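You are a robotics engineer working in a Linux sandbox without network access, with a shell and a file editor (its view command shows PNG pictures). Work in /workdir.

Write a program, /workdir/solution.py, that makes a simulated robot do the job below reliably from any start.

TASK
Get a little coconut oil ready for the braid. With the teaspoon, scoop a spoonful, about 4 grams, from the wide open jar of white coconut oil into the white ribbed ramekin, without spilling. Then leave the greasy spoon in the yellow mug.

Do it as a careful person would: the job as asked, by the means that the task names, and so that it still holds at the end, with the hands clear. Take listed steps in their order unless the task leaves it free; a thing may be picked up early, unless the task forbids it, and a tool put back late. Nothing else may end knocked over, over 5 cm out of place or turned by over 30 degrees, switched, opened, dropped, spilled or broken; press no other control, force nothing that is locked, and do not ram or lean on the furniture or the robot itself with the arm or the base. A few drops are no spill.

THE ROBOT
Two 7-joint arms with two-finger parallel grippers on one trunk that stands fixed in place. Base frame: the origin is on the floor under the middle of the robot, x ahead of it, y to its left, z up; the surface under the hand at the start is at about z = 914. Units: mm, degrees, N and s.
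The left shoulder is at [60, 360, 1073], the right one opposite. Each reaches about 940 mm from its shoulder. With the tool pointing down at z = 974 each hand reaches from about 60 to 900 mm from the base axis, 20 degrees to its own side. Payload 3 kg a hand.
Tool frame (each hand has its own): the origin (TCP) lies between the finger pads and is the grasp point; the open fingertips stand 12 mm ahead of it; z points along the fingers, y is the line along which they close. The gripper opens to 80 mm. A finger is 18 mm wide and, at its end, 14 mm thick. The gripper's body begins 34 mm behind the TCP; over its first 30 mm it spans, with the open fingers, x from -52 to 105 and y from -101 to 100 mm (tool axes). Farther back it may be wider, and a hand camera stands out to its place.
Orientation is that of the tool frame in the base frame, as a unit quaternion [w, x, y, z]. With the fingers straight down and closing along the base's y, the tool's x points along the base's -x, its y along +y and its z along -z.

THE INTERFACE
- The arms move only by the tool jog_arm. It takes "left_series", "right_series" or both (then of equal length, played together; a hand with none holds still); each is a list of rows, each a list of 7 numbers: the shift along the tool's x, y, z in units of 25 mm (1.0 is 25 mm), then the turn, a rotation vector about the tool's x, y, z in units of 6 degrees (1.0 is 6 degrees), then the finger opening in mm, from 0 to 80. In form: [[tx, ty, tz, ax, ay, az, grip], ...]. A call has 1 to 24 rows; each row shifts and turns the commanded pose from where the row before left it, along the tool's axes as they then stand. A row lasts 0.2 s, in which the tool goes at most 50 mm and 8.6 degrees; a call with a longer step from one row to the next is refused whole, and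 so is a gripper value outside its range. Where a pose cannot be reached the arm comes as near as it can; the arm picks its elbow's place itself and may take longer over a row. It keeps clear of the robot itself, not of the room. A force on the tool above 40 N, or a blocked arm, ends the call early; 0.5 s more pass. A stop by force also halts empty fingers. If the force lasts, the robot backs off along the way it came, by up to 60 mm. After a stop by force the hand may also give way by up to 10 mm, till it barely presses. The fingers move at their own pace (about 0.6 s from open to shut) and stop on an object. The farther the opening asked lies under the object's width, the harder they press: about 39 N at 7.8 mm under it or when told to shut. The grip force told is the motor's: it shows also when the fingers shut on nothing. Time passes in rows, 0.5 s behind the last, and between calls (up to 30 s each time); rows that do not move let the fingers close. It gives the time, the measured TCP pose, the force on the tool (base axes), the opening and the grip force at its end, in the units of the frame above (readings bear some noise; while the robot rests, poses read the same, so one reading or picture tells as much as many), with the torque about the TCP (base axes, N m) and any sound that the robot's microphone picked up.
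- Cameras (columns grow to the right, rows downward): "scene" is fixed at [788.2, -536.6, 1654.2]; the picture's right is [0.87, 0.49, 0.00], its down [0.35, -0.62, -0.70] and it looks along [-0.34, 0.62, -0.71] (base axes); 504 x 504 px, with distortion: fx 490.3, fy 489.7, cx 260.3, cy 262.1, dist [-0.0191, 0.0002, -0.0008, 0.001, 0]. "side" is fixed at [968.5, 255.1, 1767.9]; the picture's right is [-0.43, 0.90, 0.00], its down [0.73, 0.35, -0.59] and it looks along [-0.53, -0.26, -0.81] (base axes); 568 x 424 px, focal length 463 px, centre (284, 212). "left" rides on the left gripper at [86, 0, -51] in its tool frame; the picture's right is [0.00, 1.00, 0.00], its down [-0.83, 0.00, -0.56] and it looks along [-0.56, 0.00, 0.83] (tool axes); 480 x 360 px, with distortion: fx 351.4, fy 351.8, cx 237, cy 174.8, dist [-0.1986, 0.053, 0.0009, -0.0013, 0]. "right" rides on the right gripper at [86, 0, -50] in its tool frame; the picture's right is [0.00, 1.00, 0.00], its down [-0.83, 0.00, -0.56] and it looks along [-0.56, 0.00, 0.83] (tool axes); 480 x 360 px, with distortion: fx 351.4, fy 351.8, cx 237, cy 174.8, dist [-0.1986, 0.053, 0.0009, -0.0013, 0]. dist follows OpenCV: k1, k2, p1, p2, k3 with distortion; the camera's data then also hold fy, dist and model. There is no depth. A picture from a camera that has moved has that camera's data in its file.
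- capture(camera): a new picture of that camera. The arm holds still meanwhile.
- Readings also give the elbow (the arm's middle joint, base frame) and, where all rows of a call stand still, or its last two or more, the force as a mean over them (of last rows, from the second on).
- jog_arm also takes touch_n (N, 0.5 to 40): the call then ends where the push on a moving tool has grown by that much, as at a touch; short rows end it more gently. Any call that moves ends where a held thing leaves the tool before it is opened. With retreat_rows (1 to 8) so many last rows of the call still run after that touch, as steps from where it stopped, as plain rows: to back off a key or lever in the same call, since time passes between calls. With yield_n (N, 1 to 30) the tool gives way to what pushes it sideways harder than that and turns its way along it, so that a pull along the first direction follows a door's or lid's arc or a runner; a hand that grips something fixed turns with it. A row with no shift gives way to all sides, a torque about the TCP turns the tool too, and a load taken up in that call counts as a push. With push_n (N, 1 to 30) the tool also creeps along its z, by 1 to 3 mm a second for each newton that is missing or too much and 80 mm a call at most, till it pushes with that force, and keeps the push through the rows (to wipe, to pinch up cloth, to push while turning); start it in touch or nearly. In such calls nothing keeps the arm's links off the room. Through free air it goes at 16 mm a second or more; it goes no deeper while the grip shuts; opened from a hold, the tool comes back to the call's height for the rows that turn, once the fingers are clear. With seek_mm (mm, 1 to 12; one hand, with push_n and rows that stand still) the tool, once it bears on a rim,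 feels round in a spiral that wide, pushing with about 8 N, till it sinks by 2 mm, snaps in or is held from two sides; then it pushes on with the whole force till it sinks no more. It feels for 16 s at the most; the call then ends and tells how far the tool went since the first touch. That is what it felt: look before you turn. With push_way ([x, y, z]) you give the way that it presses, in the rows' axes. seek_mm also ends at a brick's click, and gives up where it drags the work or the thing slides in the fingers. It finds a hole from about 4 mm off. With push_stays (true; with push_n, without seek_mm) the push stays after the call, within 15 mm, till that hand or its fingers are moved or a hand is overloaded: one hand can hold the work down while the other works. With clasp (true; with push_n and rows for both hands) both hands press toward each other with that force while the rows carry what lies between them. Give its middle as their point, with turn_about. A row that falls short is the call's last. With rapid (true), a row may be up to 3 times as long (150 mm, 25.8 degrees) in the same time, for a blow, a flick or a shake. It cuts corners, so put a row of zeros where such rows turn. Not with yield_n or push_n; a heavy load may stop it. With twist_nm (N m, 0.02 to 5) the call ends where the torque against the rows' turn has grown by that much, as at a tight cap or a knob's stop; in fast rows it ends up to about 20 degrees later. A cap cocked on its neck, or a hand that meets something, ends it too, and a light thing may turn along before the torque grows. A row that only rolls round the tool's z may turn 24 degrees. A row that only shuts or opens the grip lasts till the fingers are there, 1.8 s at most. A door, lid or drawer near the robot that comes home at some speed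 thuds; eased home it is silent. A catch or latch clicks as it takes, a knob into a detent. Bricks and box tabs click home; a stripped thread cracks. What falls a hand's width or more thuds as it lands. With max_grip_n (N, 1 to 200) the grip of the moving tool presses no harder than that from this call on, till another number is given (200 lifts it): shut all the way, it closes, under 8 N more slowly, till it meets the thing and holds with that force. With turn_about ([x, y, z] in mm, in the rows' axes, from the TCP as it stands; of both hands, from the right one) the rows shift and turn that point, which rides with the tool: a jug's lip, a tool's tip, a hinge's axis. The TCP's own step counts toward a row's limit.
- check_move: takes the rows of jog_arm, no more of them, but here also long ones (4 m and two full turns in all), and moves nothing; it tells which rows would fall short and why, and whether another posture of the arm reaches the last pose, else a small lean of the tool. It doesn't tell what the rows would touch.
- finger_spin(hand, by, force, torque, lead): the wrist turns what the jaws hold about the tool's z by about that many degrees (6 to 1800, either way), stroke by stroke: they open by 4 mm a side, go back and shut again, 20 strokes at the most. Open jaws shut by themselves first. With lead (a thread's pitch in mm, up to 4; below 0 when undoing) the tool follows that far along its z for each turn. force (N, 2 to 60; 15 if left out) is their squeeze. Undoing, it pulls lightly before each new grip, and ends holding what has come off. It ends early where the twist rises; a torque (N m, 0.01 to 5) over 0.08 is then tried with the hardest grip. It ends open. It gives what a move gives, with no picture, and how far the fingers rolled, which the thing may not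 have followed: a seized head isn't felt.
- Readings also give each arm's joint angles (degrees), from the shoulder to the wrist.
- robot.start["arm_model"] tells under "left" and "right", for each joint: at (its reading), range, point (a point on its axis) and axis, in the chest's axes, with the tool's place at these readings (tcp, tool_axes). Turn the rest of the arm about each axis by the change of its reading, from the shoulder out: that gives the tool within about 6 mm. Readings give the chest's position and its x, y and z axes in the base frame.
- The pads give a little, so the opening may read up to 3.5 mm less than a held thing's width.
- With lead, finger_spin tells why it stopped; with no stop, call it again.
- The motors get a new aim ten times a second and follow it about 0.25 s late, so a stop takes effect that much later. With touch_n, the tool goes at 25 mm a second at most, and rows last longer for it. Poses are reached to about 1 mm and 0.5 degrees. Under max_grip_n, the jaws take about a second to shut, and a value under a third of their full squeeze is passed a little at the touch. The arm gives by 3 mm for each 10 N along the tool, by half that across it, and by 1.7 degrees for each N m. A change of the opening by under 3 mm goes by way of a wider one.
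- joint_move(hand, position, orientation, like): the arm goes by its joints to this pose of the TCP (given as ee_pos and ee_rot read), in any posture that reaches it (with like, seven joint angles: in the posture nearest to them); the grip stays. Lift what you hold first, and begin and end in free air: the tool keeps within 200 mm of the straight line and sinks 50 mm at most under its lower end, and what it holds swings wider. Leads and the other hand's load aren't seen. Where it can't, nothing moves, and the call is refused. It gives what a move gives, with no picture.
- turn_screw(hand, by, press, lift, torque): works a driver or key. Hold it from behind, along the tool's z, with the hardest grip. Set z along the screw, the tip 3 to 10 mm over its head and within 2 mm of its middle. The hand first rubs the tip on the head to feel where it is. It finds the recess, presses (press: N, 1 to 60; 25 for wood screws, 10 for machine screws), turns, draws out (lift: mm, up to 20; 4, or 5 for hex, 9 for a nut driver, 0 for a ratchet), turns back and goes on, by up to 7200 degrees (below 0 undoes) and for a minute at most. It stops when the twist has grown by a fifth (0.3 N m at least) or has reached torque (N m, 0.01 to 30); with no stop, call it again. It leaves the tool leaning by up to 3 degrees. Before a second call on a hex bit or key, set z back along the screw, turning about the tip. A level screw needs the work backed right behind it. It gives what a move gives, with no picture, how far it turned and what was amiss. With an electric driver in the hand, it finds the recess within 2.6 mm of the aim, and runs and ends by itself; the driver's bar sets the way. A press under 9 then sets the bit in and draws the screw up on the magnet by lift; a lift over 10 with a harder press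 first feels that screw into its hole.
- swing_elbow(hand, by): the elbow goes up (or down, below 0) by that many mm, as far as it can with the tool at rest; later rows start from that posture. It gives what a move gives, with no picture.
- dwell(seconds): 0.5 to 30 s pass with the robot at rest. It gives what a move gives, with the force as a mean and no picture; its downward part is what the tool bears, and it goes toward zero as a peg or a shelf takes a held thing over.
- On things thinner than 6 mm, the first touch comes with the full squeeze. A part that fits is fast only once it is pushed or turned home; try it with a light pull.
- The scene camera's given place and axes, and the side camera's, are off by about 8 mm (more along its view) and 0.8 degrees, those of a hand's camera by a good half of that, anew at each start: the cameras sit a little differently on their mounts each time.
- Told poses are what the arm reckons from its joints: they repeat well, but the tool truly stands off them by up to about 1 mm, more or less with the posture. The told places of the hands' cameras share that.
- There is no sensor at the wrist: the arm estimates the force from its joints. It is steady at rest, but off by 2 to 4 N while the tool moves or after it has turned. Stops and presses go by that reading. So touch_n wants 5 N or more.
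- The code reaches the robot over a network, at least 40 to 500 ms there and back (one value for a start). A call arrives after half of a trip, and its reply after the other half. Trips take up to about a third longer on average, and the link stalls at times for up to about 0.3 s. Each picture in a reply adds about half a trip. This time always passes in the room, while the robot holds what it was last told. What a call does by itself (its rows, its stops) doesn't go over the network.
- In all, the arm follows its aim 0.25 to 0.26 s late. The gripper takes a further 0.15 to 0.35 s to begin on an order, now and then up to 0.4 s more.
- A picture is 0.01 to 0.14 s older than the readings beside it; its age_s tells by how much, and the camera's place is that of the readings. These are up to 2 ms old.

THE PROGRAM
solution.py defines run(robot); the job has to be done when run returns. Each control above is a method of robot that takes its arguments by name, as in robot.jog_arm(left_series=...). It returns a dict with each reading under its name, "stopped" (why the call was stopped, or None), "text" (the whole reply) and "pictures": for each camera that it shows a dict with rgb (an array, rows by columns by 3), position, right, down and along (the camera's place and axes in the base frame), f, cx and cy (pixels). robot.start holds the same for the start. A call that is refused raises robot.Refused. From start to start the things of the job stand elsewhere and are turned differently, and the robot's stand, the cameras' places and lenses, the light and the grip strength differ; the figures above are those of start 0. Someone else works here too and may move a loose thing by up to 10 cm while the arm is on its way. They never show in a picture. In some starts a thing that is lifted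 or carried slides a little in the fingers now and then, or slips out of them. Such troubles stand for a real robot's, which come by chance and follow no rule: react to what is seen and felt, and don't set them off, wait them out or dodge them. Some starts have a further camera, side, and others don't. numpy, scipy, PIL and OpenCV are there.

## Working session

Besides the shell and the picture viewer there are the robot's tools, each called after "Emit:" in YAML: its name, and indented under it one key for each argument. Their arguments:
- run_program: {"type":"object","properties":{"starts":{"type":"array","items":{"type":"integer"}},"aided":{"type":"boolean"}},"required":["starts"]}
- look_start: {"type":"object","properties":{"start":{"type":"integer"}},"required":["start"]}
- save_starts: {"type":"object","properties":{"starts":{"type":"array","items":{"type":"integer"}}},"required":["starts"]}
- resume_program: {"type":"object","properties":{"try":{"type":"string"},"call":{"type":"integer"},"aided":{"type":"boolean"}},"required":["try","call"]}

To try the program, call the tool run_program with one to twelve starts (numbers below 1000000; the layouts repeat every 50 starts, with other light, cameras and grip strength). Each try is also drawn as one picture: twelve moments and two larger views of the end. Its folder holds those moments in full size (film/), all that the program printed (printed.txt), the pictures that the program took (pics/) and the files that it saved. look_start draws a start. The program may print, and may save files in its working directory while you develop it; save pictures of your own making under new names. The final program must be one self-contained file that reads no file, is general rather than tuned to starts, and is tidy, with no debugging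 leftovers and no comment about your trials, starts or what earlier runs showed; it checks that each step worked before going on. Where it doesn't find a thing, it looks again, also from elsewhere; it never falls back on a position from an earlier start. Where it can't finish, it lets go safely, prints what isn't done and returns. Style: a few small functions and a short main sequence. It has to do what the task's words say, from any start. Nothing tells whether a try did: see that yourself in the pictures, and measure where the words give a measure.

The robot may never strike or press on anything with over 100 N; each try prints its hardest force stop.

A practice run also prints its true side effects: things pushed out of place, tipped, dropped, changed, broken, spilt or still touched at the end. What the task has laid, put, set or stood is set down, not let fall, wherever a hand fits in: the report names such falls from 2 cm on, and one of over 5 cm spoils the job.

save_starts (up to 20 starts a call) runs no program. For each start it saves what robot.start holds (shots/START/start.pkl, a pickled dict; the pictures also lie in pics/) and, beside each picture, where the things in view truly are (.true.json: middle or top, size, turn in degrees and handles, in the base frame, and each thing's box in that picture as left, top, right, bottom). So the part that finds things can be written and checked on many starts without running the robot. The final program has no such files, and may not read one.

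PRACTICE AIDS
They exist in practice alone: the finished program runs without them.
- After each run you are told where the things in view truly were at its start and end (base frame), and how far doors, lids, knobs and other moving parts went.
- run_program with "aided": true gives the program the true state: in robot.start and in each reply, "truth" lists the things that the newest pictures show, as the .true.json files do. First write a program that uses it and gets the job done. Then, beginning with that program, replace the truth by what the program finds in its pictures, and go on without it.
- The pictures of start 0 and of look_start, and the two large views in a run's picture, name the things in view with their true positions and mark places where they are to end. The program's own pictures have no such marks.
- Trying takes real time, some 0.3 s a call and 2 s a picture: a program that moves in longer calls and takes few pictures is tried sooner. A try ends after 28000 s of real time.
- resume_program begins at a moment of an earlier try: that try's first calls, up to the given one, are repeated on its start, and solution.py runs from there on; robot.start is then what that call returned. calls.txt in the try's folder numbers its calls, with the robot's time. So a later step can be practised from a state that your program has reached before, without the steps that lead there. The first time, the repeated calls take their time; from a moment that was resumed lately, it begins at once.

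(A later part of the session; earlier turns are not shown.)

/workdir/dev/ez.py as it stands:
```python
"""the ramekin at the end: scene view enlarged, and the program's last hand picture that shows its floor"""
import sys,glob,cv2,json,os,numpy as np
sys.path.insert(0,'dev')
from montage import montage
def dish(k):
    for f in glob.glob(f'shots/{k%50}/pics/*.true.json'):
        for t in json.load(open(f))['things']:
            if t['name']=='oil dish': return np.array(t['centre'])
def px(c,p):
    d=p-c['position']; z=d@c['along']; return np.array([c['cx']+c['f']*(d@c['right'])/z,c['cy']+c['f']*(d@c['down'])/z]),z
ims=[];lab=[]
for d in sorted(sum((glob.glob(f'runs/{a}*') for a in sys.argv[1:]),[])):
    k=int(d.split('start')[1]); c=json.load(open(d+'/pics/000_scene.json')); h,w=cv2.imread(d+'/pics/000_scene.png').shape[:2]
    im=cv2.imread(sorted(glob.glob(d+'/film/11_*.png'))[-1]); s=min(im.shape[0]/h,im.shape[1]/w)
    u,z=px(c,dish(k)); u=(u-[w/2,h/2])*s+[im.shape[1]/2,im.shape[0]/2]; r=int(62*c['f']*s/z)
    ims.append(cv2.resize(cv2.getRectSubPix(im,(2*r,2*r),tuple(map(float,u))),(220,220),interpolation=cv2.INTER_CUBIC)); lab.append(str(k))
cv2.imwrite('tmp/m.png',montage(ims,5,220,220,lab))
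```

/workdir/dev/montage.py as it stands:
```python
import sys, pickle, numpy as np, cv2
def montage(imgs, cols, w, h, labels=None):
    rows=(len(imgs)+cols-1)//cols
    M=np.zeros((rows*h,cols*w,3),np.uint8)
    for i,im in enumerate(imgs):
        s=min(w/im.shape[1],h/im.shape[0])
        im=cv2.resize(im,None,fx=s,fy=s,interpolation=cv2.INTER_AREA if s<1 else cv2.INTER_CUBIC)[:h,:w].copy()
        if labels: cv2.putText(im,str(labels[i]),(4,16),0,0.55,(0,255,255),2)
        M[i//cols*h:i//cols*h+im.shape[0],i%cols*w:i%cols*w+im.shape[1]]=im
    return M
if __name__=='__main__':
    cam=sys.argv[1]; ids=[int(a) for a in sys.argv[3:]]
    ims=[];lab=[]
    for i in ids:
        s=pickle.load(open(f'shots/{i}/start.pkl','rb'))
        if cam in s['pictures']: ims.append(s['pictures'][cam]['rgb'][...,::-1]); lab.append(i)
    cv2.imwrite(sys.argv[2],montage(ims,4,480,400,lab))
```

View /workdir/tmp/m.png

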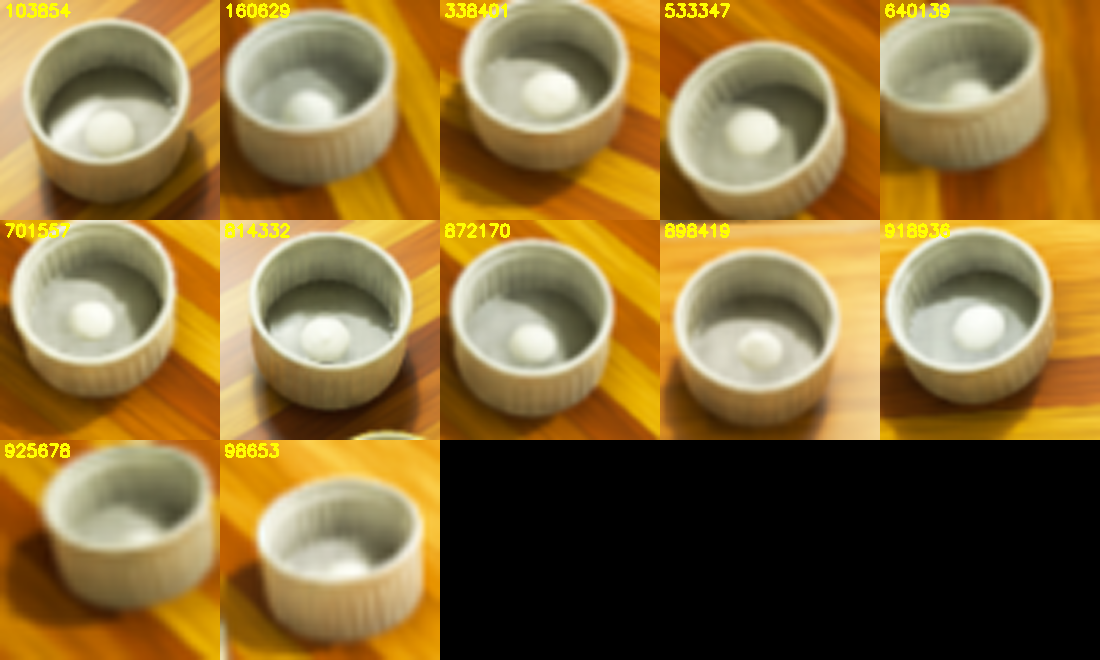

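Emit:
run_program:
  starts: [271839,604747,733011,150230,482938,390155,827795,558793,719186,246882]

```text
start 271839: the program ran to its end; ended at 305 s after 154 calls; force stops 0; side effects: none; picture: runs/081_start271839/film.png
truly, at the start (base frame, mm): teaspoon middle [701.0, 442.0, 921.0], turned 110.0 degrees; coconut oil jar middle [491.0, 17.0, 954.0], turned 14.0 degrees; oil dish middle [832.0, -31.0, 937.0], turned 47.0 degrees; mug middle [747.0, -178.0, 961.0], turned 56.0 degrees; potato key middle [574.0, -398.0, 1092.0], slid to -0.0 (shut 0.0, open 2.0); pizza key middle [553.0, -398.0, 1092.0], slid to -0.0 (shut 0.0, open 2.0); popcorn key middle [595.0, -398.0, 1092.0], slid to -0.0 (shut 0.0, open 2.0); plate key middle [574.0, -398.0, 1078.0], slid to -0.0 (shut 0.0, open 2.0); veg key middle [553.0, -398.0, 1078.0], slid to -0.0 (shut 0.0, open 2.0); drink key middle [595.0, -398.0, 1078.0], slid to -0.0 (shut 0.0, open 2.0); soften key middle [574.0, -398.0, 1064.0], slid to -0.0 (shut 0.0, open 2.0); melt key middle [552.0, -398.0, 1064.0], slid to -0.0 (shut 0.0, open 2.0); reheat key middle [595.0, -398.0, 1064.0], slid to -0.0 (shut 0.0, open 2.0); thirty second key middle [574.0, -398.0, 1050.0], slid to -0.0 (shut 0.0, open 2.0); one minute key middle [552.0, -398.0, 1050.0], slid to -0.0 (shut 0.0, open 2.0); ten second key middle [595.0, -398.0, 1050.0], slid to -0.0 (shut 0.0, open 2.0)
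truly, at the end (base frame, mm): teaspoon middle [745.0, -202.0, 980.0], turned 139.0 degrees; coconut oil jar middle [491.0, 17.0, 954.0], turned 14.0 degrees; oil dish middle [832.0, -31.0, 937.0], turned 47.0 degrees; mug middle [747.0, -178.0, 961.0], turned 56.0 degrees; pizza key middle [553.0, -398.0, 1092.0], slid to -0.0 (shut 0.0, open 2.0); veg key middle [553.0, -398.0, 1078.0], slid to -0.0 (shut 0.0, open 2.0); potato key middle [574.0, -398.0, 1092.0], slid to -0.0 (shut 0.0, open 2.0); melt key middle [552.0, -398.0, 1064.0], slid to -0.0 (shut 0.0, open 2.0); plate key middle [574.0, -398.0, 1078.0], slid to -0.0 (shut 0.0, open 2.0); one minute key middle [552.0, -398.0, 1050.0], slid to -0.0 (shut 0.0, open 2.0); popcorn key middle [595.0, -398.0, 1092.0], slid to -0.0 (shut 0.0, open 2.0); soften key middle [574.0, -398.0, 1064.0], slid to -0.0 (shut 0.0, open 2.0); drink key middle [595.0, -398.0, 1078.0], slid to -0.0 (shut 0.0, open 2.0); thirty second key middle [574.0, -398.0, 1050.0], slid to -0.0 (shut 0.0, open 2.0); reheat key middle [595.0, -398.0, 1064.0], slid to -0.0 (shut 0.0, open 2.0); ten second key middle [595.0, -398.0, 1050.0], slid to -0.0 (shut 0.0, open 2.0)
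truly, parts that move: potato key slides from 0 (shut) to 2 (open) mm: -0 at the start, -0 to -0 on the way, -0 at the end; pizza key slides from 0 (shut) to 2 (open) mm: -0 at the start, -0 to -0 on the way, -0 at the end; popcorn key slides from 0 (shut) to 2 (open) mm: -0 at the start, -0 to -0 on the way, -0 at the end; plate key slides from 0 (shut) to 2 (open) mm: -0 at the start, -0 to -0 on the way, -0 at the end; veg key slides from 0 (shut) to 2 (open) mm: -0 at the start, -0 to -0 on the way, -0 at the end; drink key slides from 0 (shut) to 2 (open) mm: -0 at the start, -0 to -0 on the way, -0 at the end; soften key slides from 0 (shut) to 2 (open) mm: -0 at the start, -0 to -0 on the way, -0 at the end; melt key slides from 0 (shut) to 2 (open) mm: -0 at the start, -0 to -0 on the way, -0 at the end
The spoon carries about 3.8 g of oil.
Done: a spoonful of oil in the ramekin.
Done: the spoon in the mug.

start 604747: the program ran to its end; ended at 227 s after 102 calls; force stops 0; side effects: none; picture: runs/081_start604747/film.png
truly, at the start (base frame, mm): teaspoon middle [647.0, 268.0, 921.0], turned 162.0 degrees; coconut oil jar middle [624.0, -48.0, 954.0], turned -12.0 degrees; oil dish middle [838.0, -81.0, 937.0], turned 47.0 degrees; mug middle [735.0, -239.0, 961.0], turned -69.0 degrees; popcorn key middle [595.0, -448.0, 1092.0], slid to -0.0 (shut 0.0, open 2.0); potato key middle [574.0, -448.0, 1092.0], slid to -0.0 (shut 0.0, open 2.0); pizza key middle [553.0, -448.0, 1092.0], slid to -0.0 (shut 0.0, open 2.0); drink key middle [595.0, -448.0, 1078.0], slid to -0.0 (shut 0.0, open 2.0); plate key middle [574.0, -448.0, 1078.0], slid to -0.0 (shut 0.0, open 2.0); veg key middle [553.0, -448.0, 1078.0], slid to -0.0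 (shut 0.0, open 2.0); reheat key middle [595.0, -448.0, 1064.0], slid to -0.0 (shut 0.0, open 2.0); soften key middle [574.0, -448.0, 1064.0], slid to -0.0 (shut 0.0, open 2.0); melt key middle [553.0, -448.0, 1064.0], slid to -0.0 (shut 0.0, open 2.0); ten second key middle [595.0, -448.0, 1050.0], slid to -0.0 (shut 0.0, open 2.0); thirty second key middle [574.0, -448.0, 1050.0], slid to -0.0 (shut 0.0, open 2.0); one minute key middle [553.0, -448.0, 1050.0], slid to -0.0 (shut 0.0, open 2.0)
truly, at the end (base frame, mm): teaspoon middle [734.0, -213.0, 979.0], turned -119.0 degrees; coconut oil jar middle [624.0, -48.0, 954.0], turned -12.0 degrees; oil dish middle [838.0, -81.0, 937.0], turned 47.0 degrees; mug middle [735.0, -239.0, 961.0], turned -69.0 degrees; pizza key middle [553.0, -448.0, 1092.0], slid to -0.0 (shut 0.0, open 2.0); veg key middle [553.0, -448.0, 1078.0], slid to -0.0 (shut 0.0, open 2.0); potato key middle [574.0, -448.0, 1092.0], slid to -0.0 (shut 0.0, open 2.0); melt key middle [553.0, -448.0, 1064.0], slid to -0.0 (shut 0.0, open 2.0); plate key middle [574.0, -448.0, 1078.0], slid to -0.0 (shut 0.0, open 2.0); popcorn key middle [595.0, -448.0, 1092.0], slid to -0.0 (shut 0.0, open 2.0); soften key middle [574.0, -448.0, 1064.0], slid to -0.0 (shut 0.0, open 2.0); start key middle [552.0, -448.0, 985.0], slid to -0.0 (shut 0.0, open 2.0); door release button middle [574.0, -446.0, 956.0], slid to -0.0 (shut 0.0, open 5.0)
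truly, parts that move: popcorn key slides from 0 (shut) to 2 (open) mm: -0 at the start, -0 to -0 on the way, -0 at the end; potato key slides from 0 (shut) to 2 (open) mm: -0 at the start, -0 to -0 on the way, -0 at the end; pizza key slides from 0 (shut) to 2 (open) mm: -0 at the start, -0 to -0 on the way, -0 at the end; drink key slides from 0 (shut) to 2 (open) mm: -0 at the start, -0 to -0 on the way, -0 at the end; plate key slides from 0 (shut) to 2 (open) mm: -0 at the start, -0 to -0 on the way, -0 at the end; veg key slides from 0 (shut) to 2 (open) mm: -0 at the start, -0 to -0 on the way, -0 at the end; reheat key slides from 0 (shut) to 2 (open) mm: -0 at the start, -0 to -0 on the way, -0 at the end; soften key slides from 0 (shut) to 2 (open) mm: -0 at the start, -0 to -0 on the way, -0 at the end
The spoon carries about 4.3 g of oil.
Not done: a spoonful of oil in the ramekin and the spoon in the mug (the right arm cannot reach its work).

start 733011: the program ran to its end; ended at 182 s after 77 calls; force stops 0; side effects: none; picture: runs/081_start733011/film.png
truly, at the start (base frame, mm): teaspoon middle [665.0, 192.0, 921.0], turned 114.0 degrees; coconut oil jar middle [614.0, -159.0, 954.0], turned 120.0 degrees; oil dish middle [820.0, -18.0, 937.0], turned 76.0 degrees; mug middle [756.0, -227.0, 961.0], turned 44.0 degrees; pizza key middle [553.0, -348.0, 1092.0], slid to -0.0 (shut 0.0, open 2.0); potato key middle [574.0, -348.0, 1092.0], slid to -0.0 (shut 0.0, open 2.0); veg key middle [553.0, -348.0, 1078.0], slid to -0.0 (shut 0.0, open 2.0); popcorn key middle [595.0, -348.0, 1092.0], slid to -0.0 (shut 0.0, open 2.0); plate key middle [574.0, -348.0, 1078.0], slid to -0.0 (shut 0.0, open 2.0); melt key middle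 [552.0, -348.0, 1064.0], slid to -0.0 (shut 0.0, open 2.0); drink key middle [595.0, -348.0, 1078.0], slid to -0.0 (shut 0.0, open 2.0); soften key middle [574.0, -348.0, 1064.0], slid to -0.0 (shut 0.0, open 2.0); one minute key middle [552.0, -348.0, 1050.0], slid to -0.0 (shut 0.0, open 2.0); reheat key middle [595.0, -348.0, 1064.0], slid to -0.0 (shut 0.0, open 2.0); thirty second key middle [574.0, -348.0, 1050.0], slid to -0.0 (shut 0.0, open 2.0); ten second key middle [595.0, -348.0, 1050.0], slid to -0.0 (shut 0.0, open 2.0)
truly, at the end (base frame, mm): teaspoon middle [749.0, -251.0, 980.0], turned 121.0 degrees; coconut oil jar middle [614.0, -159.0, 954.0], turned 120.0 degrees; oil dish middle [820.0, -18.0, 937.0], turned 76.0 degrees; mug middle [756.0, -227.0, 961.0], turned 44.0 degrees; pizza key middle [553.0, -348.0, 1092.0], slid to -0.0 (shut 0.0, open 2.0); veg key middle [553.0, -348.0, 1078.0], slid to -0.0 (shut 0.0, open 2.0); potato key middle [574.0, -348.0, 1092.0], slid to -0.0 (shut 0.0, open 2.0); melt key middle [552.0, -348.0, 1064.0], slid to -0.0 (shut 0.0, open 2.0); plate key middle [574.0, -348.0, 1078.0], slid to -0.0 (shut 0.0, open 2.0); one minute key middle [552.0, -348.0, 1050.0], slid to -0.0 (shut 0.0, open 2.0); popcorn key middle [595.0, -348.0, 1092.0], slid to -0.0 (shut 0.0, open 2.0); soften key middle [574.0, -348.0, 1064.0], slid to -0.0 (shut 0.0, open 2.0); drink key middle [595.0, -348.0, 1078.0], slid to -0.0 (shut 0.0, open 2.0); thirty second key middle [574.0, -348.0, 1050.0], slid to -0.0 (shut 0.0, open 2.0); reheat key middle [595.0, -348.0, 1064.0], slid to -0.0 (shut 0.0, open 2.0); harbour picture middle [463.0, -737.0, 1355.0], turned 180.0 degrees
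truly, parts that move: pizza key slides from 0 (shut) to 2 (open) mm: -0 at the start, -0 to -0 on the way, -0 at the end; potato key slides from 0 (shut) to 2 (open) mm: -0 at the start, -0 to -0 on the way, -0 at the end; veg key slides from 0 (shut) to 2 (open) mm: -0 at the start, -0 to -0 on the way, -0 at the end; popcorn key slides from 0 (shut) to 2 (open) mm: -0 at the start, -0 to -0 on the way, -0 at the end; plate key slides from 0 (shut) to 2 (open) mm: -0 at the start, -0 to -0 on the way, -0 at the end; melt key slides from 0 (shut) to 2 (open) mm: -0 at the start, -0 to -0 on the way, -0 at the end; drink key slides from 0 (shut) to 2 (open) mm: -0 at the start, -0 to -0 on the way, -0 at the end; soften key slides from 0 (shut) to 2 (open) mm: -0 at the start, -0 to -0 on the way, -0 at the end
The spoon carries about 4.0 g of oil.
Done: a spoonful of oil in the ramekin.
Done: the spoon in the mug.

start 150230: the program ran to its end; ended at 227 s after 102 calls; force stops 0; side effects: none; picture: runs/081_start150230/film.png
truly, at the start (base frame, mm): teaspoon middle [598.0, 304.0, 921.0], turned -128.0 degrees; coconut oil jar middle [635.0, -104.0, 954.0], turned -86.0 degrees; oil dish middle [826.0, -283.0, 937.0], turned -70.0 degrees; mug middle [666.0, -356.0, 961.0], turned -124.0 degrees; pizza key middle [553.0, -448.0, 1092.0], slid to -0.0 (shut 0.0, open 2.0); potato key middle [574.0, -448.0, 1092.0], slid to -0.0 (shut 0.0, open 2.0); popcorn key middle [595.0, -448.0, 1092.0], slid to -0.0 (shut 0.0, open 2.0); veg key middle [553.0, -448.0, 1078.0], slid to -0.0 (shut 0.0, open 2.0); plate key middle [574.0, -448.0, 1078.0], slid to -0.0 (shut 0.0, open 2.0); drink key middle [595.0, -448.0, 1078.0], slid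 to -0.0 (shut 0.0, open 2.0); melt key middle [553.0, -448.0, 1064.0], slid to -0.0 (shut 0.0, open 2.0); soften key middle [574.0, -448.0, 1064.0], slid to -0.0 (shut 0.0, open 2.0); reheat key middle [595.0, -448.0, 1064.0], slid to -0.0 (shut 0.0, open 2.0); one minute key middle [553.0, -448.0, 1050.0], slid to -0.0 (shut 0.0, open 2.0); thirty second key middle [574.0, -448.0, 1050.0], slid to -0.0 (shut 0.0, open 2.0); ten second key middle [595.0, -448.0, 1050.0], slid to -0.0 (shut 0.0, open 2.0)
truly, at the end (base frame, mm): teaspoon middle [683.0, -356.0, 982.0], turned 121.0 degrees; coconut oil jar middle [635.0, -104.0, 954.0], turned -86.0 degrees; oil dish middle [826.0, -283.0, 937.0], turned -69.0 degrees; mug middle [666.0, -356.0, 961.0], turned -124.0 degrees; pizza key middle [553.0, -448.0, 1092.0], slid to -0.0 (shut 0.0, open 2.0); veg key middle [553.0, -448.0, 1078.0], slid to -0.0 (shut 0.0, open 2.0); potato key middle [574.0, -448.0, 1092.0], slid to -0.0 (shut 0.0, open 2.0); melt key middle [553.0, -448.0, 1064.0], slid to -0.0 (shut 0.0, open 2.0); plate key middle [574.0, -448.0, 1078.0], slid to -0.0 (shut 0.0, open 2.0); one minute key middle [553.0, -448.0, 1050.0], slid to -0.0 (shut 0.0, open 2.0); popcorn key middle [595.0, -448.0, 1092.0], slid to -0.0 (shut 0.0, open 2.0); drink key middle [595.0, -448.0, 1078.0], slid to -0.0 (shut 0.0, open 2.0); thirty second key middle [574.0, -448.0, 1050.0], slid to -0.0 (shut 0.0, open 2.0); reheat key middle [595.0, -448.0, 1064.0], slid to -0.0 (shut 0.0, open 2.0); ten second key middle [595.0, -448.0, 1050.0], slid to -0.0 (shut 0.0, open 2.0); start key middle [552.0, -448.0, 985.0], slid to -0.0 (shut 0.0, open 2.0)
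truly, parts that move: pizza key slides from 0 (shut) to 2 (open) mm: -0 at the start, -0 to -0 on the way, -0 at the end; potato key slides from 0 (shut) to 2 (open) mm: -0 at the start, -0 to -0 on the way, -0 at the end; popcorn key slides from 0 (shut) to 2 (open) mm: -0 at the start, -0 to -0 on the way, -0 at the end; veg key slides from 0 (shut) to 2 (open) mm: -0 at the start, -0 to -0 on the way, -0 at the end; plate key slides from 0 (shut) to 2 (open) mm: -0 at the start, -0 to -0 on the way, -0 at the end; drink key slides from 0 (shut) to 2 (open) mm: -0 at the start, -0 to -0 on the way, -0 at the end; melt key slides from 0 (shut) to 2 (open) mm: -0 at the start, -0 to -0 on the way, -0 at the end; soften key slides from 0 (shut) to 2 (open) mm: -0 at the start, -0 to -0 on the way, -0 at the end
The spoon carries about 4.4 g of oil.
Done: a spoonful of oil in the ramekin.
Done: the spoon in the mug.

start 482938: the program ran to its end; ended at 236 s after 110 calls; force stops 0; side effects: none; picture: runs/081_start482938/film.png
truly, at the start (base frame, mm): teaspoon middle [607.0, 348.0, 921.0], turned 75.0 degrees; coconut oil jar middle [606.0, -47.0, 954.0], turned -155.0 degrees; oil dish middle [804.0, 53.0, 937.0], turned 44.0 degrees; mug middle [819.0, -247.0, 961.0], turned -86.0 degrees; pizza key middle [553.0, -348.0, 1092.0], slid to -0.0 (shut 0.0, open 2.0); potato key middle [574.0, -348.0, 1092.0], slid to -0.0 (shut 0.0, open 2.0); veg key middle [553.0, -348.0, 1078.0], slid to -0.0 (shut 0.0, open 2.0); popcorn key middle [595.0, -348.0, 1092.0], slid to -0.0 (shut 0.0, open 2.0); plate key middle [574.0, -348.0, 1078.0], slid to -0.0 (shut 0.0, open 2.0); melt key middle [553.0, -348.0, 1064.0], slid to -0.0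 (shut 0.0, open 2.0); drink key middle [595.0, -348.0, 1078.0], slid to -0.0 (shut 0.0, open 2.0); soften key middle [574.0, -348.0, 1064.0], slid to -0.0 (shut 0.0, open 2.0); one minute key middle [553.0, -348.0, 1050.0], slid to -0.0 (shut 0.0, open 2.0); reheat key middle [595.0, -348.0, 1064.0], slid to -0.0 (shut 0.0, open 2.0); thirty second key middle [574.0, -348.0, 1050.0], slid to -0.0 (shut 0.0, open 2.0); ten second key middle [595.0, -348.0, 1050.0], slid to -0.0 (shut 0.0, open 2.0)
truly, at the end (base frame, mm): teaspoon middle [832.0, -241.0, 983.0], turned 143.0 degrees; coconut oil jar middle [606.0, -47.0, 954.0], turned -155.0 degrees; oil dish middle [804.0, 53.0, 937.0], turned 44.0 degrees; mug middle [819.0, -247.0, 961.0], turned -86.0 degrees; pizza key middle [553.0, -348.0, 1092.0], slid to -0.0 (shut 0.0, open 2.0); veg key middle [553.0, -348.0, 1078.0], slid to -0.0 (shut 0.0, open 2.0); potato key middle [574.0, -348.0, 1092.0], slid to -0.0 (shut 0.0, open 2.0); melt key middle [553.0, -348.0, 1064.0], slid to -0.0 (shut 0.0, open 2.0); plate key middle [574.0, -348.0, 1078.0], slid to -0.0 (shut 0.0, open 2.0); one minute key middle [553.0, -348.0, 1050.0], slid to -0.0 (shut 0.0, open 2.0); popcorn key middle [595.0, -348.0, 1092.0], slid to -0.0 (shut 0.0, open 2.0); soften key middle [574.0, -348.0, 1064.0], slid to -0.0 (shut 0.0, open 2.0); drink key middle [595.0, -348.0, 1078.0], slid to -0.0 (shut 0.0, open 2.0); thirty second key middle [574.0, -348.0, 1050.0], slid to -0.0 (shut 0.0, open 2.0); reheat key middle [595.0, -348.0, 1064.0], slid to -0.0 (shut 0.0, open 2.0); harbour picture middle [463.0, -737.0, 1355.0], turned 180.0 degrees
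truly, parts that move: pizza key slides from 0 (shut) to 2 (open) mm: -0 at the start, -0 to -0 on the way, -0 at the end; potato key slides from 0 (shut) to 2 (open) mm: -0 at the start, -0 to -0 on the way, -0 at the end; veg key slides from 0 (shut) to 2 (open) mm: -0 at the start, -0 to -0 on the way, -0 at the end; popcorn key slides from 0 (shut) to 2 (open) mm: -0 at the start, -0 to -0 on the way, -0 at the end; plate key slides from 0 (shut) to 2 (open) mm: -0 at the start, -0 to -0 on the way, -0 at the end; melt key slides from 0 (shut) to 2 (open) mm: -0 at the start, -0 to -0 on the way, -0 at the end; drink key slides from 0 (shut) to 2 (open) mm: -0 at the start, -0 to -0 on the way, -0 at the end; soften key slides from 0 (shut) to 2 (open) mm: -0 at the start, -0 to -0 on the way, -0 at the end
The spoon carries about 3.9 g of oil.
Done: a spoonful of oil in the ramekin.
Done: the spoon in the mug.

start 390155: the program ran to its end; ended at 284 s after 140 calls; force stops 0; side effects: none; picture: runs/081_start390155/film.png
truly, at the start (base frame, mm): teaspoon middle [527.0, 153.0, 921.0], turned -130.0 degrees; coconut oil jar middle [495.0, -29.0, 954.0], turned 96.0 degrees; oil dish middle [777.0, -179.0, 937.0], turned -132.0 degrees; mug middle [609.0, -163.0, 961.0], turned -137.0 degrees; popcorn key middle [545.0, -398.0, 1092.0], slid to -0.0 (shut 0.0, open 2.0); potato key middle [524.0, -398.0, 1092.0], slid to -0.0 (shut 0.0, open 2.0); drink key middle [545.0, -398.0, 1078.0], slid to -0.0 (shut 0.0, open 2.0); pizza key middle [503.0, -398.0, 1092.0], slid to -0.0 (shut 0.0, open 2.0); plate key middle [524.0, -398.0, 1078.0], slid to -0.0 (shut 0.0, open 2.0); reheat key middle [545.0, -398.0, 1064.0], slid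 to -0.0 (shut 0.0, open 2.0); veg key middle [503.0, -398.0, 1078.0], slid to -0.0 (shut 0.0, open 2.0); soften key middle [524.0, -398.0, 1064.0], slid to -0.0 (shut 0.0, open 2.0); ten second key middle [545.0, -398.0, 1050.0], slid to -0.0 (shut 0.0, open 2.0); melt key middle [502.0, -398.0, 1064.0], slid to -0.0 (shut 0.0, open 2.0); thirty second key middle [524.0, -398.0, 1050.0], slid to -0.0 (shut 0.0, open 2.0); one minute key middle [502.0, -398.0, 1050.0], slid to -0.0 (shut 0.0, open 2.0)
truly, at the end (base frame, mm): teaspoon middle [609.0, -144.0, 981.0], turned -31.0 degrees; coconut oil jar middle [495.0, -29.0, 954.0], turned 96.0 degrees; oil dish middle [777.0, -179.0, 937.0], turned -132.0 degrees; mug middle [609.0, -163.0, 961.0], turned -137.0 degrees; pizza key middle [503.0, -398.0, 1092.0], slid to -0.0 (shut 0.0, open 2.0); veg key middle [503.0, -398.0, 1078.0], slid to -0.0 (shut 0.0, open 2.0); potato key middle [524.0, -398.0, 1092.0], slid to -0.0 (shut 0.0, open 2.0); melt key middle [502.0, -398.0, 1064.0], slid to -0.0 (shut 0.0, open 2.0); plate key middle [524.0, -398.0, 1078.0], slid to -0.0 (shut 0.0, open 2.0); popcorn key middle [545.0, -398.0, 1092.0], slid to -0.0 (shut 0.0, open 2.0); one minute key middle [502.0, -398.0, 1050.0], slid to -0.0 (shut 0.0, open 2.0); soften key middle [524.0, -398.0, 1064.0], slid to -0.0 (shut 0.0, open 2.0); drink key middle [545.0, -398.0, 1078.0], slid to -0.0 (shut 0.0, open 2.0); thirty second key middle [524.0, -398.0, 1050.0], slid to -0.0 (shut 0.0, open 2.0); reheat key middle [545.0, -398.0, 1064.0], slid to -0.0 (shut 0.0, open 2.0); ten second key middle [545.0, -398.0, 1050.0], slid to -0.0 (shut 0.0, open 2.0)
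truly, parts that move: popcorn key slides from 0 (shut) to 2 (open) mm: -0 at the start, -0 to -0 on the way, -0 at the end; potato key slides from 0 (shut) to 2 (open) mm: -0 at the start, -0 to -0 on the way, -0 at the end; drink key slides from 0 (shut) to 2 (open) mm: -0 at the start, -0 to -0 on the way, -0 at the end; pizza key slides from 0 (shut) to 2 (open) mm: -0 at the start, -0 to -0 on the way, -0 at the end; plate key slides from 0 (shut) to 2 (open) mm: -0 at the start, -0 to -0 on the way, -0 at the end; reheat key slides from 0 (shut) to 2 (open) mm: -0 at the start, -0 to -0 on the way, -0 at the end; veg key slides from 0 (shut) to 2 (open) mm: -0 at the start, -0 to -0 on the way, -0 at the end; soften key slides from 0 (shut) to 2 (open) mm: -0 at the start, -0 to -0 on the way, -0 at the end
The spoon carries about 4.2 g of oil.
Done: a spoonful of oil in the ramekin.
Done: the spoon in the mug.

start 827795: the program ran to its end; ended at 244 s after 112 calls; force stops 0; side effects: none; picture: runs/081_start827795/film.png
truly, at the start (base frame, mm): teaspoon middle [624.0, 384.0, 921.0], turned 46.0 degrees; coconut oil jar middle [505.0, -115.0, 954.0], turned -3.0 degrees; oil dish middle [781.0, -98.0, 937.0], turned 135.0 degrees; mug middle [634.0, -137.0, 961.0], turned 74.0 degrees; pizza key middle [553.0, -398.0, 1092.0], slid to -0.0 (shut 0.0, open 2.0); potato key middle [574.0, -398.0, 1092.0], slid to -0.0 (shut 0.0, open 2.0); veg key middle [553.0, -398.0, 1078.0], slid to -0.0 (shut 0.0, open 2.0); popcorn key middle [595.0, -398.0, 1092.0], slid to -0.0 (shut 0.0, open 2.0); plate key middle [574.0, -398.0, 1078.0], slid to -0.0 (shut 0.0, open 2.0); melt key middle [552.0, -398.0, 1064.0], slid to -0.0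 (shut 0.0, open 2.0); drink key middle [595.0, -398.0, 1078.0], slid to -0.0 (shut 0.0, open 2.0); soften key middle [574.0, -398.0, 1064.0], slid to -0.0 (shut 0.0, open 2.0); one minute key middle [552.0, -398.0, 1050.0], slid to -0.0 (shut 0.0, open 2.0); reheat key middle [595.0, -398.0, 1064.0], slid to -0.0 (shut 0.0, open 2.0); thirty second key middle [574.0, -398.0, 1050.0], slid to -0.0 (shut 0.0, open 2.0); ten second key middle [595.0, -398.0, 1050.0], slid to -0.0 (shut 0.0, open 2.0)
truly, at the end (base frame, mm): teaspoon middle [616.0, -151.0, 980.0], turned -21.0 degrees; coconut oil jar middle [505.0, -115.0, 954.0], turned -3.0 degrees; oil dish middle [781.0, -98.0, 937.0], turned 135.0 degrees; mug middle [634.0, -137.0, 961.0], turned 74.0 degrees; pizza key middle [553.0, -398.0, 1092.0], slid to -0.0 (shut 0.0, open 2.0); veg key middle [553.0, -398.0, 1078.0], slid to -0.0 (shut 0.0, open 2.0); potato key middle [574.0, -398.0, 1092.0], slid to -0.0 (shut 0.0, open 2.0); melt key middle [552.0, -398.0, 1064.0], slid to -0.0 (shut 0.0, open 2.0); plate key middle [574.0, -398.0, 1078.0], slid to -0.0 (shut 0.0, open 2.0); one minute key middle [552.0, -398.0, 1050.0], slid to -0.0 (shut 0.0, open 2.0); popcorn key middle [595.0, -398.0, 1092.0], slid to -0.0 (shut 0.0, open 2.0); soften key middle [574.0, -398.0, 1064.0], slid to -0.0 (shut 0.0, open 2.0); drink key middle [595.0, -398.0, 1078.0], slid to -0.0 (shut 0.0, open 2.0); thirty second key middle [574.0, -398.0, 1050.0], slid to -0.0 (shut 0.0, open 2.0); reheat key middle [595.0, -398.0, 1064.0], slid to -0.0 (shut 0.0, open 2.0); ten second key middle [595.0, -398.0, 1050.0], slid to -0.0 (shut 0.0, open 2.0)
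truly, parts that move: pizza key slides from 0 (shut) to 2 (open) mm: -0 at the start, -0 to -0 on the way, -0 at the end; potato key slides from 0 (shut) to 2 (open) mm: -0 at the start, -0 to -0 on the way, -0 at the end; veg key slides from 0 (shut) to 2 (open) mm: -0 at the start, -0 to -0 on the way, -0 at the end; popcorn key slides from 0 (shut) to 2 (open) mm: -0 at the start, -0 to -0 on the way, -0 at the end; plate key slides from 0 (shut) to 2 (open) mm: -0 at the start, -0 to -0 on the way, -0 at the end; melt key slides from 0 (shut) to 2 (open) mm: -0 at the start, -0 to -0 on the way, -0 at the end; drink key slides from 0 (shut) to 2 (open) mm: -0 at the start, -0 to -0 on the way, -0 at the end; soften key slides from 0 (shut) to 2 (open) mm: -0 at the start, -0 to -0 on the way, -0 at the end
The spoon carries about 4.5 g of oil.
Done: a spoonful of oil in the ramekin.
Done: the spoon in the mug.

start 558793: the program ran to its end; ended at 441 s after 260 calls; force stops 0; side effects: none; picture: runs/081_start558793/film.png
truly, at the start (base frame, mm): teaspoon middle [464.0, 271.0, 921.0], turned 106.0 degrees; coconut oil jar middle [588.0, -13.0, 954.0], turned -110.0 degrees; oil dish middle [738.0, 46.0, 937.0], turned 6.0 degrees; mug middle [665.0, -214.0, 961.0], turned -97.0 degrees; ten second key middle [545.0, -348.0, 1050.0], slid to -0.0 (shut 0.0, open 2.0); microwave door middle [750.0, -361.0, 1055.0], turned to -0.0 degrees (shut 0.0, open 100.0); thirty second key middle [524.0, -348.0, 1050.0], slid to -0.0 (shut 0.0, open 2.0); melt key middle [502.0, -348.0, 1064.0], slid to -0.0 (shut 0.0, open 2.0); one minute key middle [502.0, -348.0, 1050.0], slid to -0.0 (shut 0.0, open 2.0); stop key middle [544.0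, -348.0, 985.0], slid to -0.0 (shut 0.0, open 2.0); start key middle [502.0, -348.0, 985.0], slid to -0.0 (shut 0.0, open 2.0); door release button middle [523.0, -346.0, 956.0], slid to -0.0 (shut 0.0, open 5.0); microwave middle [709.0, -519.0, 1049.0], turned 180.0 degrees; glass turntable middle [748.0, -525.0, 959.0], turned to 0.0 degrees (shut 0.0, open 360.0)
truly, at the end (base frame, mm): teaspoon middle [678.0, -209.0, 982.0], turned 132.0 degrees; coconut oil jar middle [588.0, -13.0, 954.0], turned -110.0 degrees; oil dish middle [738.0, 46.0, 937.0], turned 6.0 degrees; mug middle [665.0, -214.0, 961.0], turned -97.0 degrees; pizza key middle [503.0, -348.0, 1092.0], slid to -0.0 (shut 0.0, open 2.0); veg key middle [503.0, -348.0, 1078.0], slid to -0.0 (shut 0.0, open 2.0); potato key middle [524.0, -348.0, 1092.0], slid to -0.0 (shut 0.0, open 2.0); melt key middle [502.0, -348.0, 1064.0], slid to -0.0 (shut 0.0, open 2.0); plate key middle [524.0, -348.0, 1078.0], slid to -0.0 (shut 0.0, open 2.0); popcorn key middle [545.0, -348.0, 1092.0], slid to -0.0 (shut 0.0, open 2.0); one minute key middle [502.0, -348.0, 1050.0], slid to -0.0 (shut 0.0, open 2.0); soften key middle [524.0, -348.0, 1064.0], slid to -0.0 (shut 0.0, open 2.0); drink key middle [545.0, -348.0, 1078.0], slid to -0.0 (shut 0.0, open 2.0); thirty second key middle [524.0, -348.0, 1050.0], slid to -0.0 (shut 0.0, open 2.0); reheat key middle [545.0, -348.0, 1064.0], slid to -0.0 (shut 0.0, open 2.0); ten second key middle [545.0, -348.0, 1050.0], slid to -0.0 (shut 0.0, open 2.0)
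truly, parts that move: ten second key slides from 0 (shut) to 2 (open) mm: -0 at the start, -0 to -0 on the way, -0 at the end; microwave door turns from 0 (shut) to 100 (open) degrees: -0 at the start, -0 to -0 on the way, -0 at the end; thirty second key slides from 0 (shut) to 2 (open) mm: -0 at the start, -0 to -0 on the way, -0 at the end; melt key slides from 0 (shut) to 2 (open) mm: -0 at the start, -0 to -0 on the way, -0 at the end; one minute key slides from 0 (shut) to 2 (open) mm: -0 at the start, -0 to -0 on the way, -0 at the end; stop key slides from 0 (shut) to 2 (open) mm: -0 at the start, -0 to -0 on the way, -0 at the end; start key slides from 0 (shut) to 2 (open) mm: -0 at the start, -0 to -0 on the way, -0 at the end; door release button slides from 0 (shut) to 5 (open) mm: -0 at the start, -0 to -0 on the way, -0 at the end
The spoon carries about 3.9 g of oil.
Done: a spoonful of oil in the ramekin.
Done: the spoon in the mug.

start 719186: the program ran to its end; ended at 205 s after 108 calls; force stops 0; side effects: none; picture: runs/081_start719186/film.png
truly, at the start (base frame, mm): teaspoon middle [408.0, 152.0, 921.0], turned 168.0 degrees; coconut oil jar middle [598.0, 18.0, 954.0], turned 17.0 degrees; oil dish middle [490.0, -111.0, 937.0], turned -3.0 degrees; mug middle [654.0, -110.0, 961.0], turned 161.0 degrees; popcorn key middle [495.0, -398.0, 1092.0], slid to -0.0 (shut 0.0, open 2.0); potato key middle [474.0, -398.0, 1092.0], slid to -0.0 (shut 0.0, open 2.0); drink key middle [495.0, -398.0, 1078.0], slid to -0.0 (shut 0.0, open 2.0); plate key middle [474.0, -398.0, 1078.0], slid to -0.0 (shut 0.0, open 2.0); pizza key middle [453.0, -398.0, 1092.0], slid to -0.0 (shut 0.0, open 2.0); reheat key middle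 [495.0, -398.0, 1064.0], slid to -0.0 (shut 0.0, open 2.0); veg key middle [453.0, -398.0, 1078.0], slid to -0.0 (shut 0.0, open 2.0); soften key middle [474.0, -398.0, 1064.0], slid to -0.0 (shut 0.0, open 2.0); ten second key middle [495.0, -398.0, 1050.0], slid to -0.0 (shut 0.0, open 2.0); melt key middle [452.0, -398.0, 1064.0], slid to -0.0 (shut 0.0, open 2.0); thirty second key middle [474.0, -398.0, 1050.0], slid to -0.0 (shut 0.0, open 2.0); microwave door middle [700.0, -411.0, 1055.0], turned to -0.0 degrees (shut 0.0, open 100.0)
truly, at the end (base frame, mm): teaspoon middle [664.0, -105.0, 981.0], turned -60.0 degrees; coconut oil jar middle [598.0, 18.0, 954.0], turned 17.0 degrees; oil dish middle [490.0, -111.0, 937.0], turned -3.0 degrees; mug middle [654.0, -110.0, 961.0], turned 161.0 degrees; pizza key middle [453.0, -398.0, 1092.0], slid to -0.0 (shut 0.0, open 2.0); potato key middle [474.0, -398.0, 1092.0], slid to -0.0 (shut 0.0, open 2.0); veg key middle [453.0, -398.0, 1078.0], slid to -0.0 (shut 0.0, open 2.0); plate key middle [474.0, -398.0, 1078.0], slid to -0.0 (shut 0.0, open 2.0); popcorn key middle [495.0, -398.0, 1092.0], slid to -0.0 (shut 0.0, open 2.0); melt key middle [452.0, -398.0, 1064.0], slid to -0.0 (shut 0.0, open 2.0); drink key middle [495.0, -398.0, 1078.0], slid to -0.0 (shut 0.0, open 2.0); soften key middle [474.0, -398.0, 1064.0], slid to -0.0 (shut 0.0, open 2.0); one minute key middle [452.0, -398.0, 1050.0], slid to -0.0 (shut 0.0, open 2.0); reheat key middle [495.0, -398.0, 1064.0], slid to -0.0 (shut 0.0, open 2.0); thirty second key middle [474.0, -398.0, 1050.0], slid to -0.0 (shut 0.0, open 2.0); ten second key middle [495.0, -398.0, 1050.0], slid to -0.0 (shut 0.0, open 2.0)
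truly, parts that move: popcorn key slides from 0 (shut) to 2 (open) mm: -0 at the start, -0 to -0 on the way, -0 at the end; potato key slides from 0 (shut) to 2 (open) mm: -0 at the start, -0 to -0 on the way, -0 at the end; drink key slides from 0 (shut) to 2 (open) mm: -0 at the start, -0 to -0 on the way, -0 at the end; plate key slides from 0 (shut) to 2 (open) mm: -0 at the start, -0 to -0 on the way, -0 at the end; pizza key slides from 0 (shut) to 2 (open) mm: -0 at the start, -0 to -0 on the way, -0 at the end; reheat key slides from 0 (shut) to 2 (open) mm: -0 at the start, -0 to -0 on the way, -0 at the end; veg key slides from 0 (shut) to 2 (open) mm: -0 at the start, -0 to -0 on the way, -0 at the end; soften key slides from 0 (shut) to 2 (open) mm: -0 at the start, -0 to -0 on the way, -0 at the end
The spoon carries about 3.9 g of oil.
Done: a spoonful of oil in the ramekin.
Done: the spoon in the mug.

start 246882: the program ran to its end; ended at 213 s after 112 calls; force stops 0; side effects: none; picture: runs/081_start246882/film.png
truly, at the start (base frame, mm): teaspoon middle [539.0, 121.0, 921.0], turned -157.0 degrees; coconut oil jar middle [492.0, -232.0, 954.0], turned 50.0 degrees; oil dish middle [649.0, -181.0, 937.0], turned 51.0 degrees; mug middle [789.0, -227.0, 961.0], turned 75.0 degrees; pizza key middle [503.0, -398.0, 1092.0], slid to -0.0 (shut 0.0, open 2.0); potato key middle [524.0, -398.0, 1092.0], slid to -0.0 (shut 0.0, open 2.0); veg key middle [503.0, -398.0, 1078.0], slid to -0.0 (shut 0.0, open 2.0); popcorn key middle [545.0, -398.0, 1092.0], slid to -0.0 (shut 0.0, open 2.0); plate key middle [524.0, -398.0, 1078.0], slid to -0.0 (shut 0.0, open 2.0); melt key middle [503.0, -398.0, 1064.0], slid to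 -0.0 (shut 0.0, open 2.0); drink key middle [545.0, -398.0, 1078.0], slid to -0.0 (shut 0.0, open 2.0); soften key middle [524.0, -398.0, 1064.0], slid to -0.0 (shut 0.0, open 2.0); one minute key middle [503.0, -398.0, 1050.0], slid to -0.0 (shut 0.0, open 2.0); reheat key middle [545.0, -398.0, 1064.0], slid to -0.0 (shut 0.0, open 2.0); thirty second key middle [524.0, -398.0, 1050.0], slid to -0.0 (shut 0.0, open 2.0); ten second key middle [545.0, -398.0, 1050.0], slid to -0.0 (shut 0.0, open 2.0)
truly, at the end (base frame, mm): teaspoon middle [794.0, -257.0, 982.0], turned 130.0 degrees; coconut oil jar middle [492.0, -232.0, 954.0], turned 50.0 degrees; oil dish middle [649.0, -181.0, 937.0], turned 51.0 degrees; mug middle [789.0, -227.0, 961.0], turned 75.0 degrees; pizza key middle [503.0, -398.0, 1092.0], slid to -0.0 (shut 0.0, open 2.0); veg key middle [503.0, -398.0, 1078.0], slid to -0.0 (shut 0.0, open 2.0); potato key middle [524.0, -398.0, 1092.0], slid to -0.0 (shut 0.0, open 2.0); melt key middle [503.0, -398.0, 1064.0], slid to -0.0 (shut 0.0, open 2.0); plate key middle [524.0, -398.0, 1078.0], slid to -0.0 (shut 0.0, open 2.0); popcorn key middle [545.0, -398.0, 1092.0], slid to -0.0 (shut 0.0, open 2.0); one minute key middle [503.0, -398.0, 1050.0], slid to -0.0 (shut 0.0, open 2.0); soften key middle [524.0, -398.0, 1064.0], slid to -0.0 (shut 0.0, open 2.0); drink key middle [545.0, -398.0, 1078.0], slid to -0.0 (shut 0.0, open 2.0); thirty second key middle [524.0, -398.0, 1050.0], slid to -0.0 (shut 0.0, open 2.0); reheat key middle [545.0, -398.0, 1064.0], slid to -0.0 (shut 0.0, open 2.0); ten second key middle [545.0, -398.0, 1050.0], slid to -0.0 (shut 0.0, open 2.0)
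truly, parts that move: pizza key slides from 0 (shut) to 2 (open) mm: -0 at the start, -0 to -0 on the way, -0 at the end; potato key slides from 0 (shut) to 2 (open) mm: -0 at the start, -0 to -0 on the way, -0 at the end; veg key slides from 0 (shut) to 2 (open) mm: -0 at the start, -0 to -0 on the way, -0 at the end; popcorn key slides from 0 (shut) to 2 (open) mm: -0 at the start, -0 to -0 on the way, -0 at the end; plate key slides from 0 (shut) to 2 (open) mm: -0 at the start, -0 to -0 on the way, -0 at the end; melt key slides from 0 (shut) to 2 (open) mm: -0 at the start, -0 to -0 on the way, -0 at the end; drink key slides from 0 (shut) to 2 (open) mm: -0 at the start, -0 to -0 on the way, -0 at the end; soften key slides from 0 (shut) to 2 (open) mm: -0 at the start, -0 to -0 on the way, -0 at the end
The spoon carries about 4.0 g of oil.
Done: a spoonful of oil in the ramekin.
Done: the spoon in the mug.
```

```bash
cd /workdir && python dev/ez.py 081; for d in runs/081*; do echo "$d $(grep -c STEEP_WIPE $d/solution.py)"; awk '/> wipe/{w=1} /> stow/{w=0} w&&/^ (lump|chose)|STOP|sees_d|MOVED/{printf "%s |",substr($0,1,60)} w&&/^ hold/{printf " h %s %s|",$4,$6}' $d/log.txt; echo; done
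```

```text
runs/081_start150230 2
 h 37.5) 0.73| lump 12.74 ([-3.3, 0.4, 13.3, 12.2], 0.56) | chose right (120.0, 0, 20) effort 226.52 | h 31.81) 0.78| lump 0.0 ([-6.6, -6.2, 7.0, 7.0], 0.18) |
runs/081_start246882 2
 h 38.38) 0.72| lump 13.0 ([-1.8, 1.8, 15.0, 11.2], 0.53) | chose right (280.0, 0, 0) effort 98.01 | h 35.81) 0.65| lump 0.0 ([-6.1, 0.7, 7.7, 5.5], 0.25) |
runs/081_start271839 2
 h 35.31) 0.66| lump 10.48 ([-0.1, 0.1, 10.8, 10.2], 0.64) | chose right (280.0, 16, 10) effort 209.58 | h 31.87) 0.67| lump 0.0 ([-10.9, 3.4, 11.6, 10.9], 0.3) |
runs/081_start390155 2
 h 34.62) 0.73| lump 12.39 ([-2.6, -0.2, 13.8, 11.2], 0.64) | chose right (280.0, 0, 0) effort 238.07 | h 28.82) 0.73| lump 0.0 ([-2.8, 4.9, 10.4, 11.3], 0.19) |
runs/081_start482938 2
 h 41.44) 0.64| lump 10.81 ([1.1, 0.7, 11.4, 10.3], 0.46) | chose right (300.0, 16, 0) effort 97.62 | h 37.19) 0.68| lump 0.0 ([-7.9, -6.4, 5.8, 6.8], 0.22) |
runs/081_start558793 2
 h 39.12) 0.74| lump 7.36 ([0.4, 2.5, 7.5, 7.2], 0.48) | chose right (300.0, 8, 0) effort 121.75 | h 32.62) 0.67| lump 0.0 ([-9.5, 3.7, 10.6, 11.4], 0.24) |
runs/081_start604747 2
 h 35.06) 0.65| lump 10.96 ([-0.3, -1.0, 11.6, 10.4], 0.69) | chose right None effort False | chose right None effort False | h 36.31) 0.61| chose right (240.0, 0, 0) effort 81.47 |
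runs/081_start719186 2
 h 34.75) 0.7| lump 9.89 ([-0.1, -0.4, 10.9, 9.0], 0.45) | chose right (310.0, 0, 0) effort 0.0 | h 31.12) 0.58| lump 0.0 ([-6.4, 6.7, 6.6, 7.5], 0.26) |
runs/081_start733011 2
 h 34.18) 0.7| lump 12.7 ([-3.7, 0.1, 14.7, 11.0], 0.45) | chose right (290.0, 16, 0) effort 156.94 | h 29.12) 0.7| lump 0.0 ([-11.5, 8.2, 8.9, 6.6], 0.26) |
runs/081_start827795 2
 h 35.38) 0.77| lump 9.92 ([-1.5, 0.2, 10.6, 9.3], 0.69) | chose right (280.0, 0, 0) effort 221.48 | h 30.5) 0.72| lump 0.0 ([-4.3, -0.1, 15.5, 13.1], 0.17) |
```

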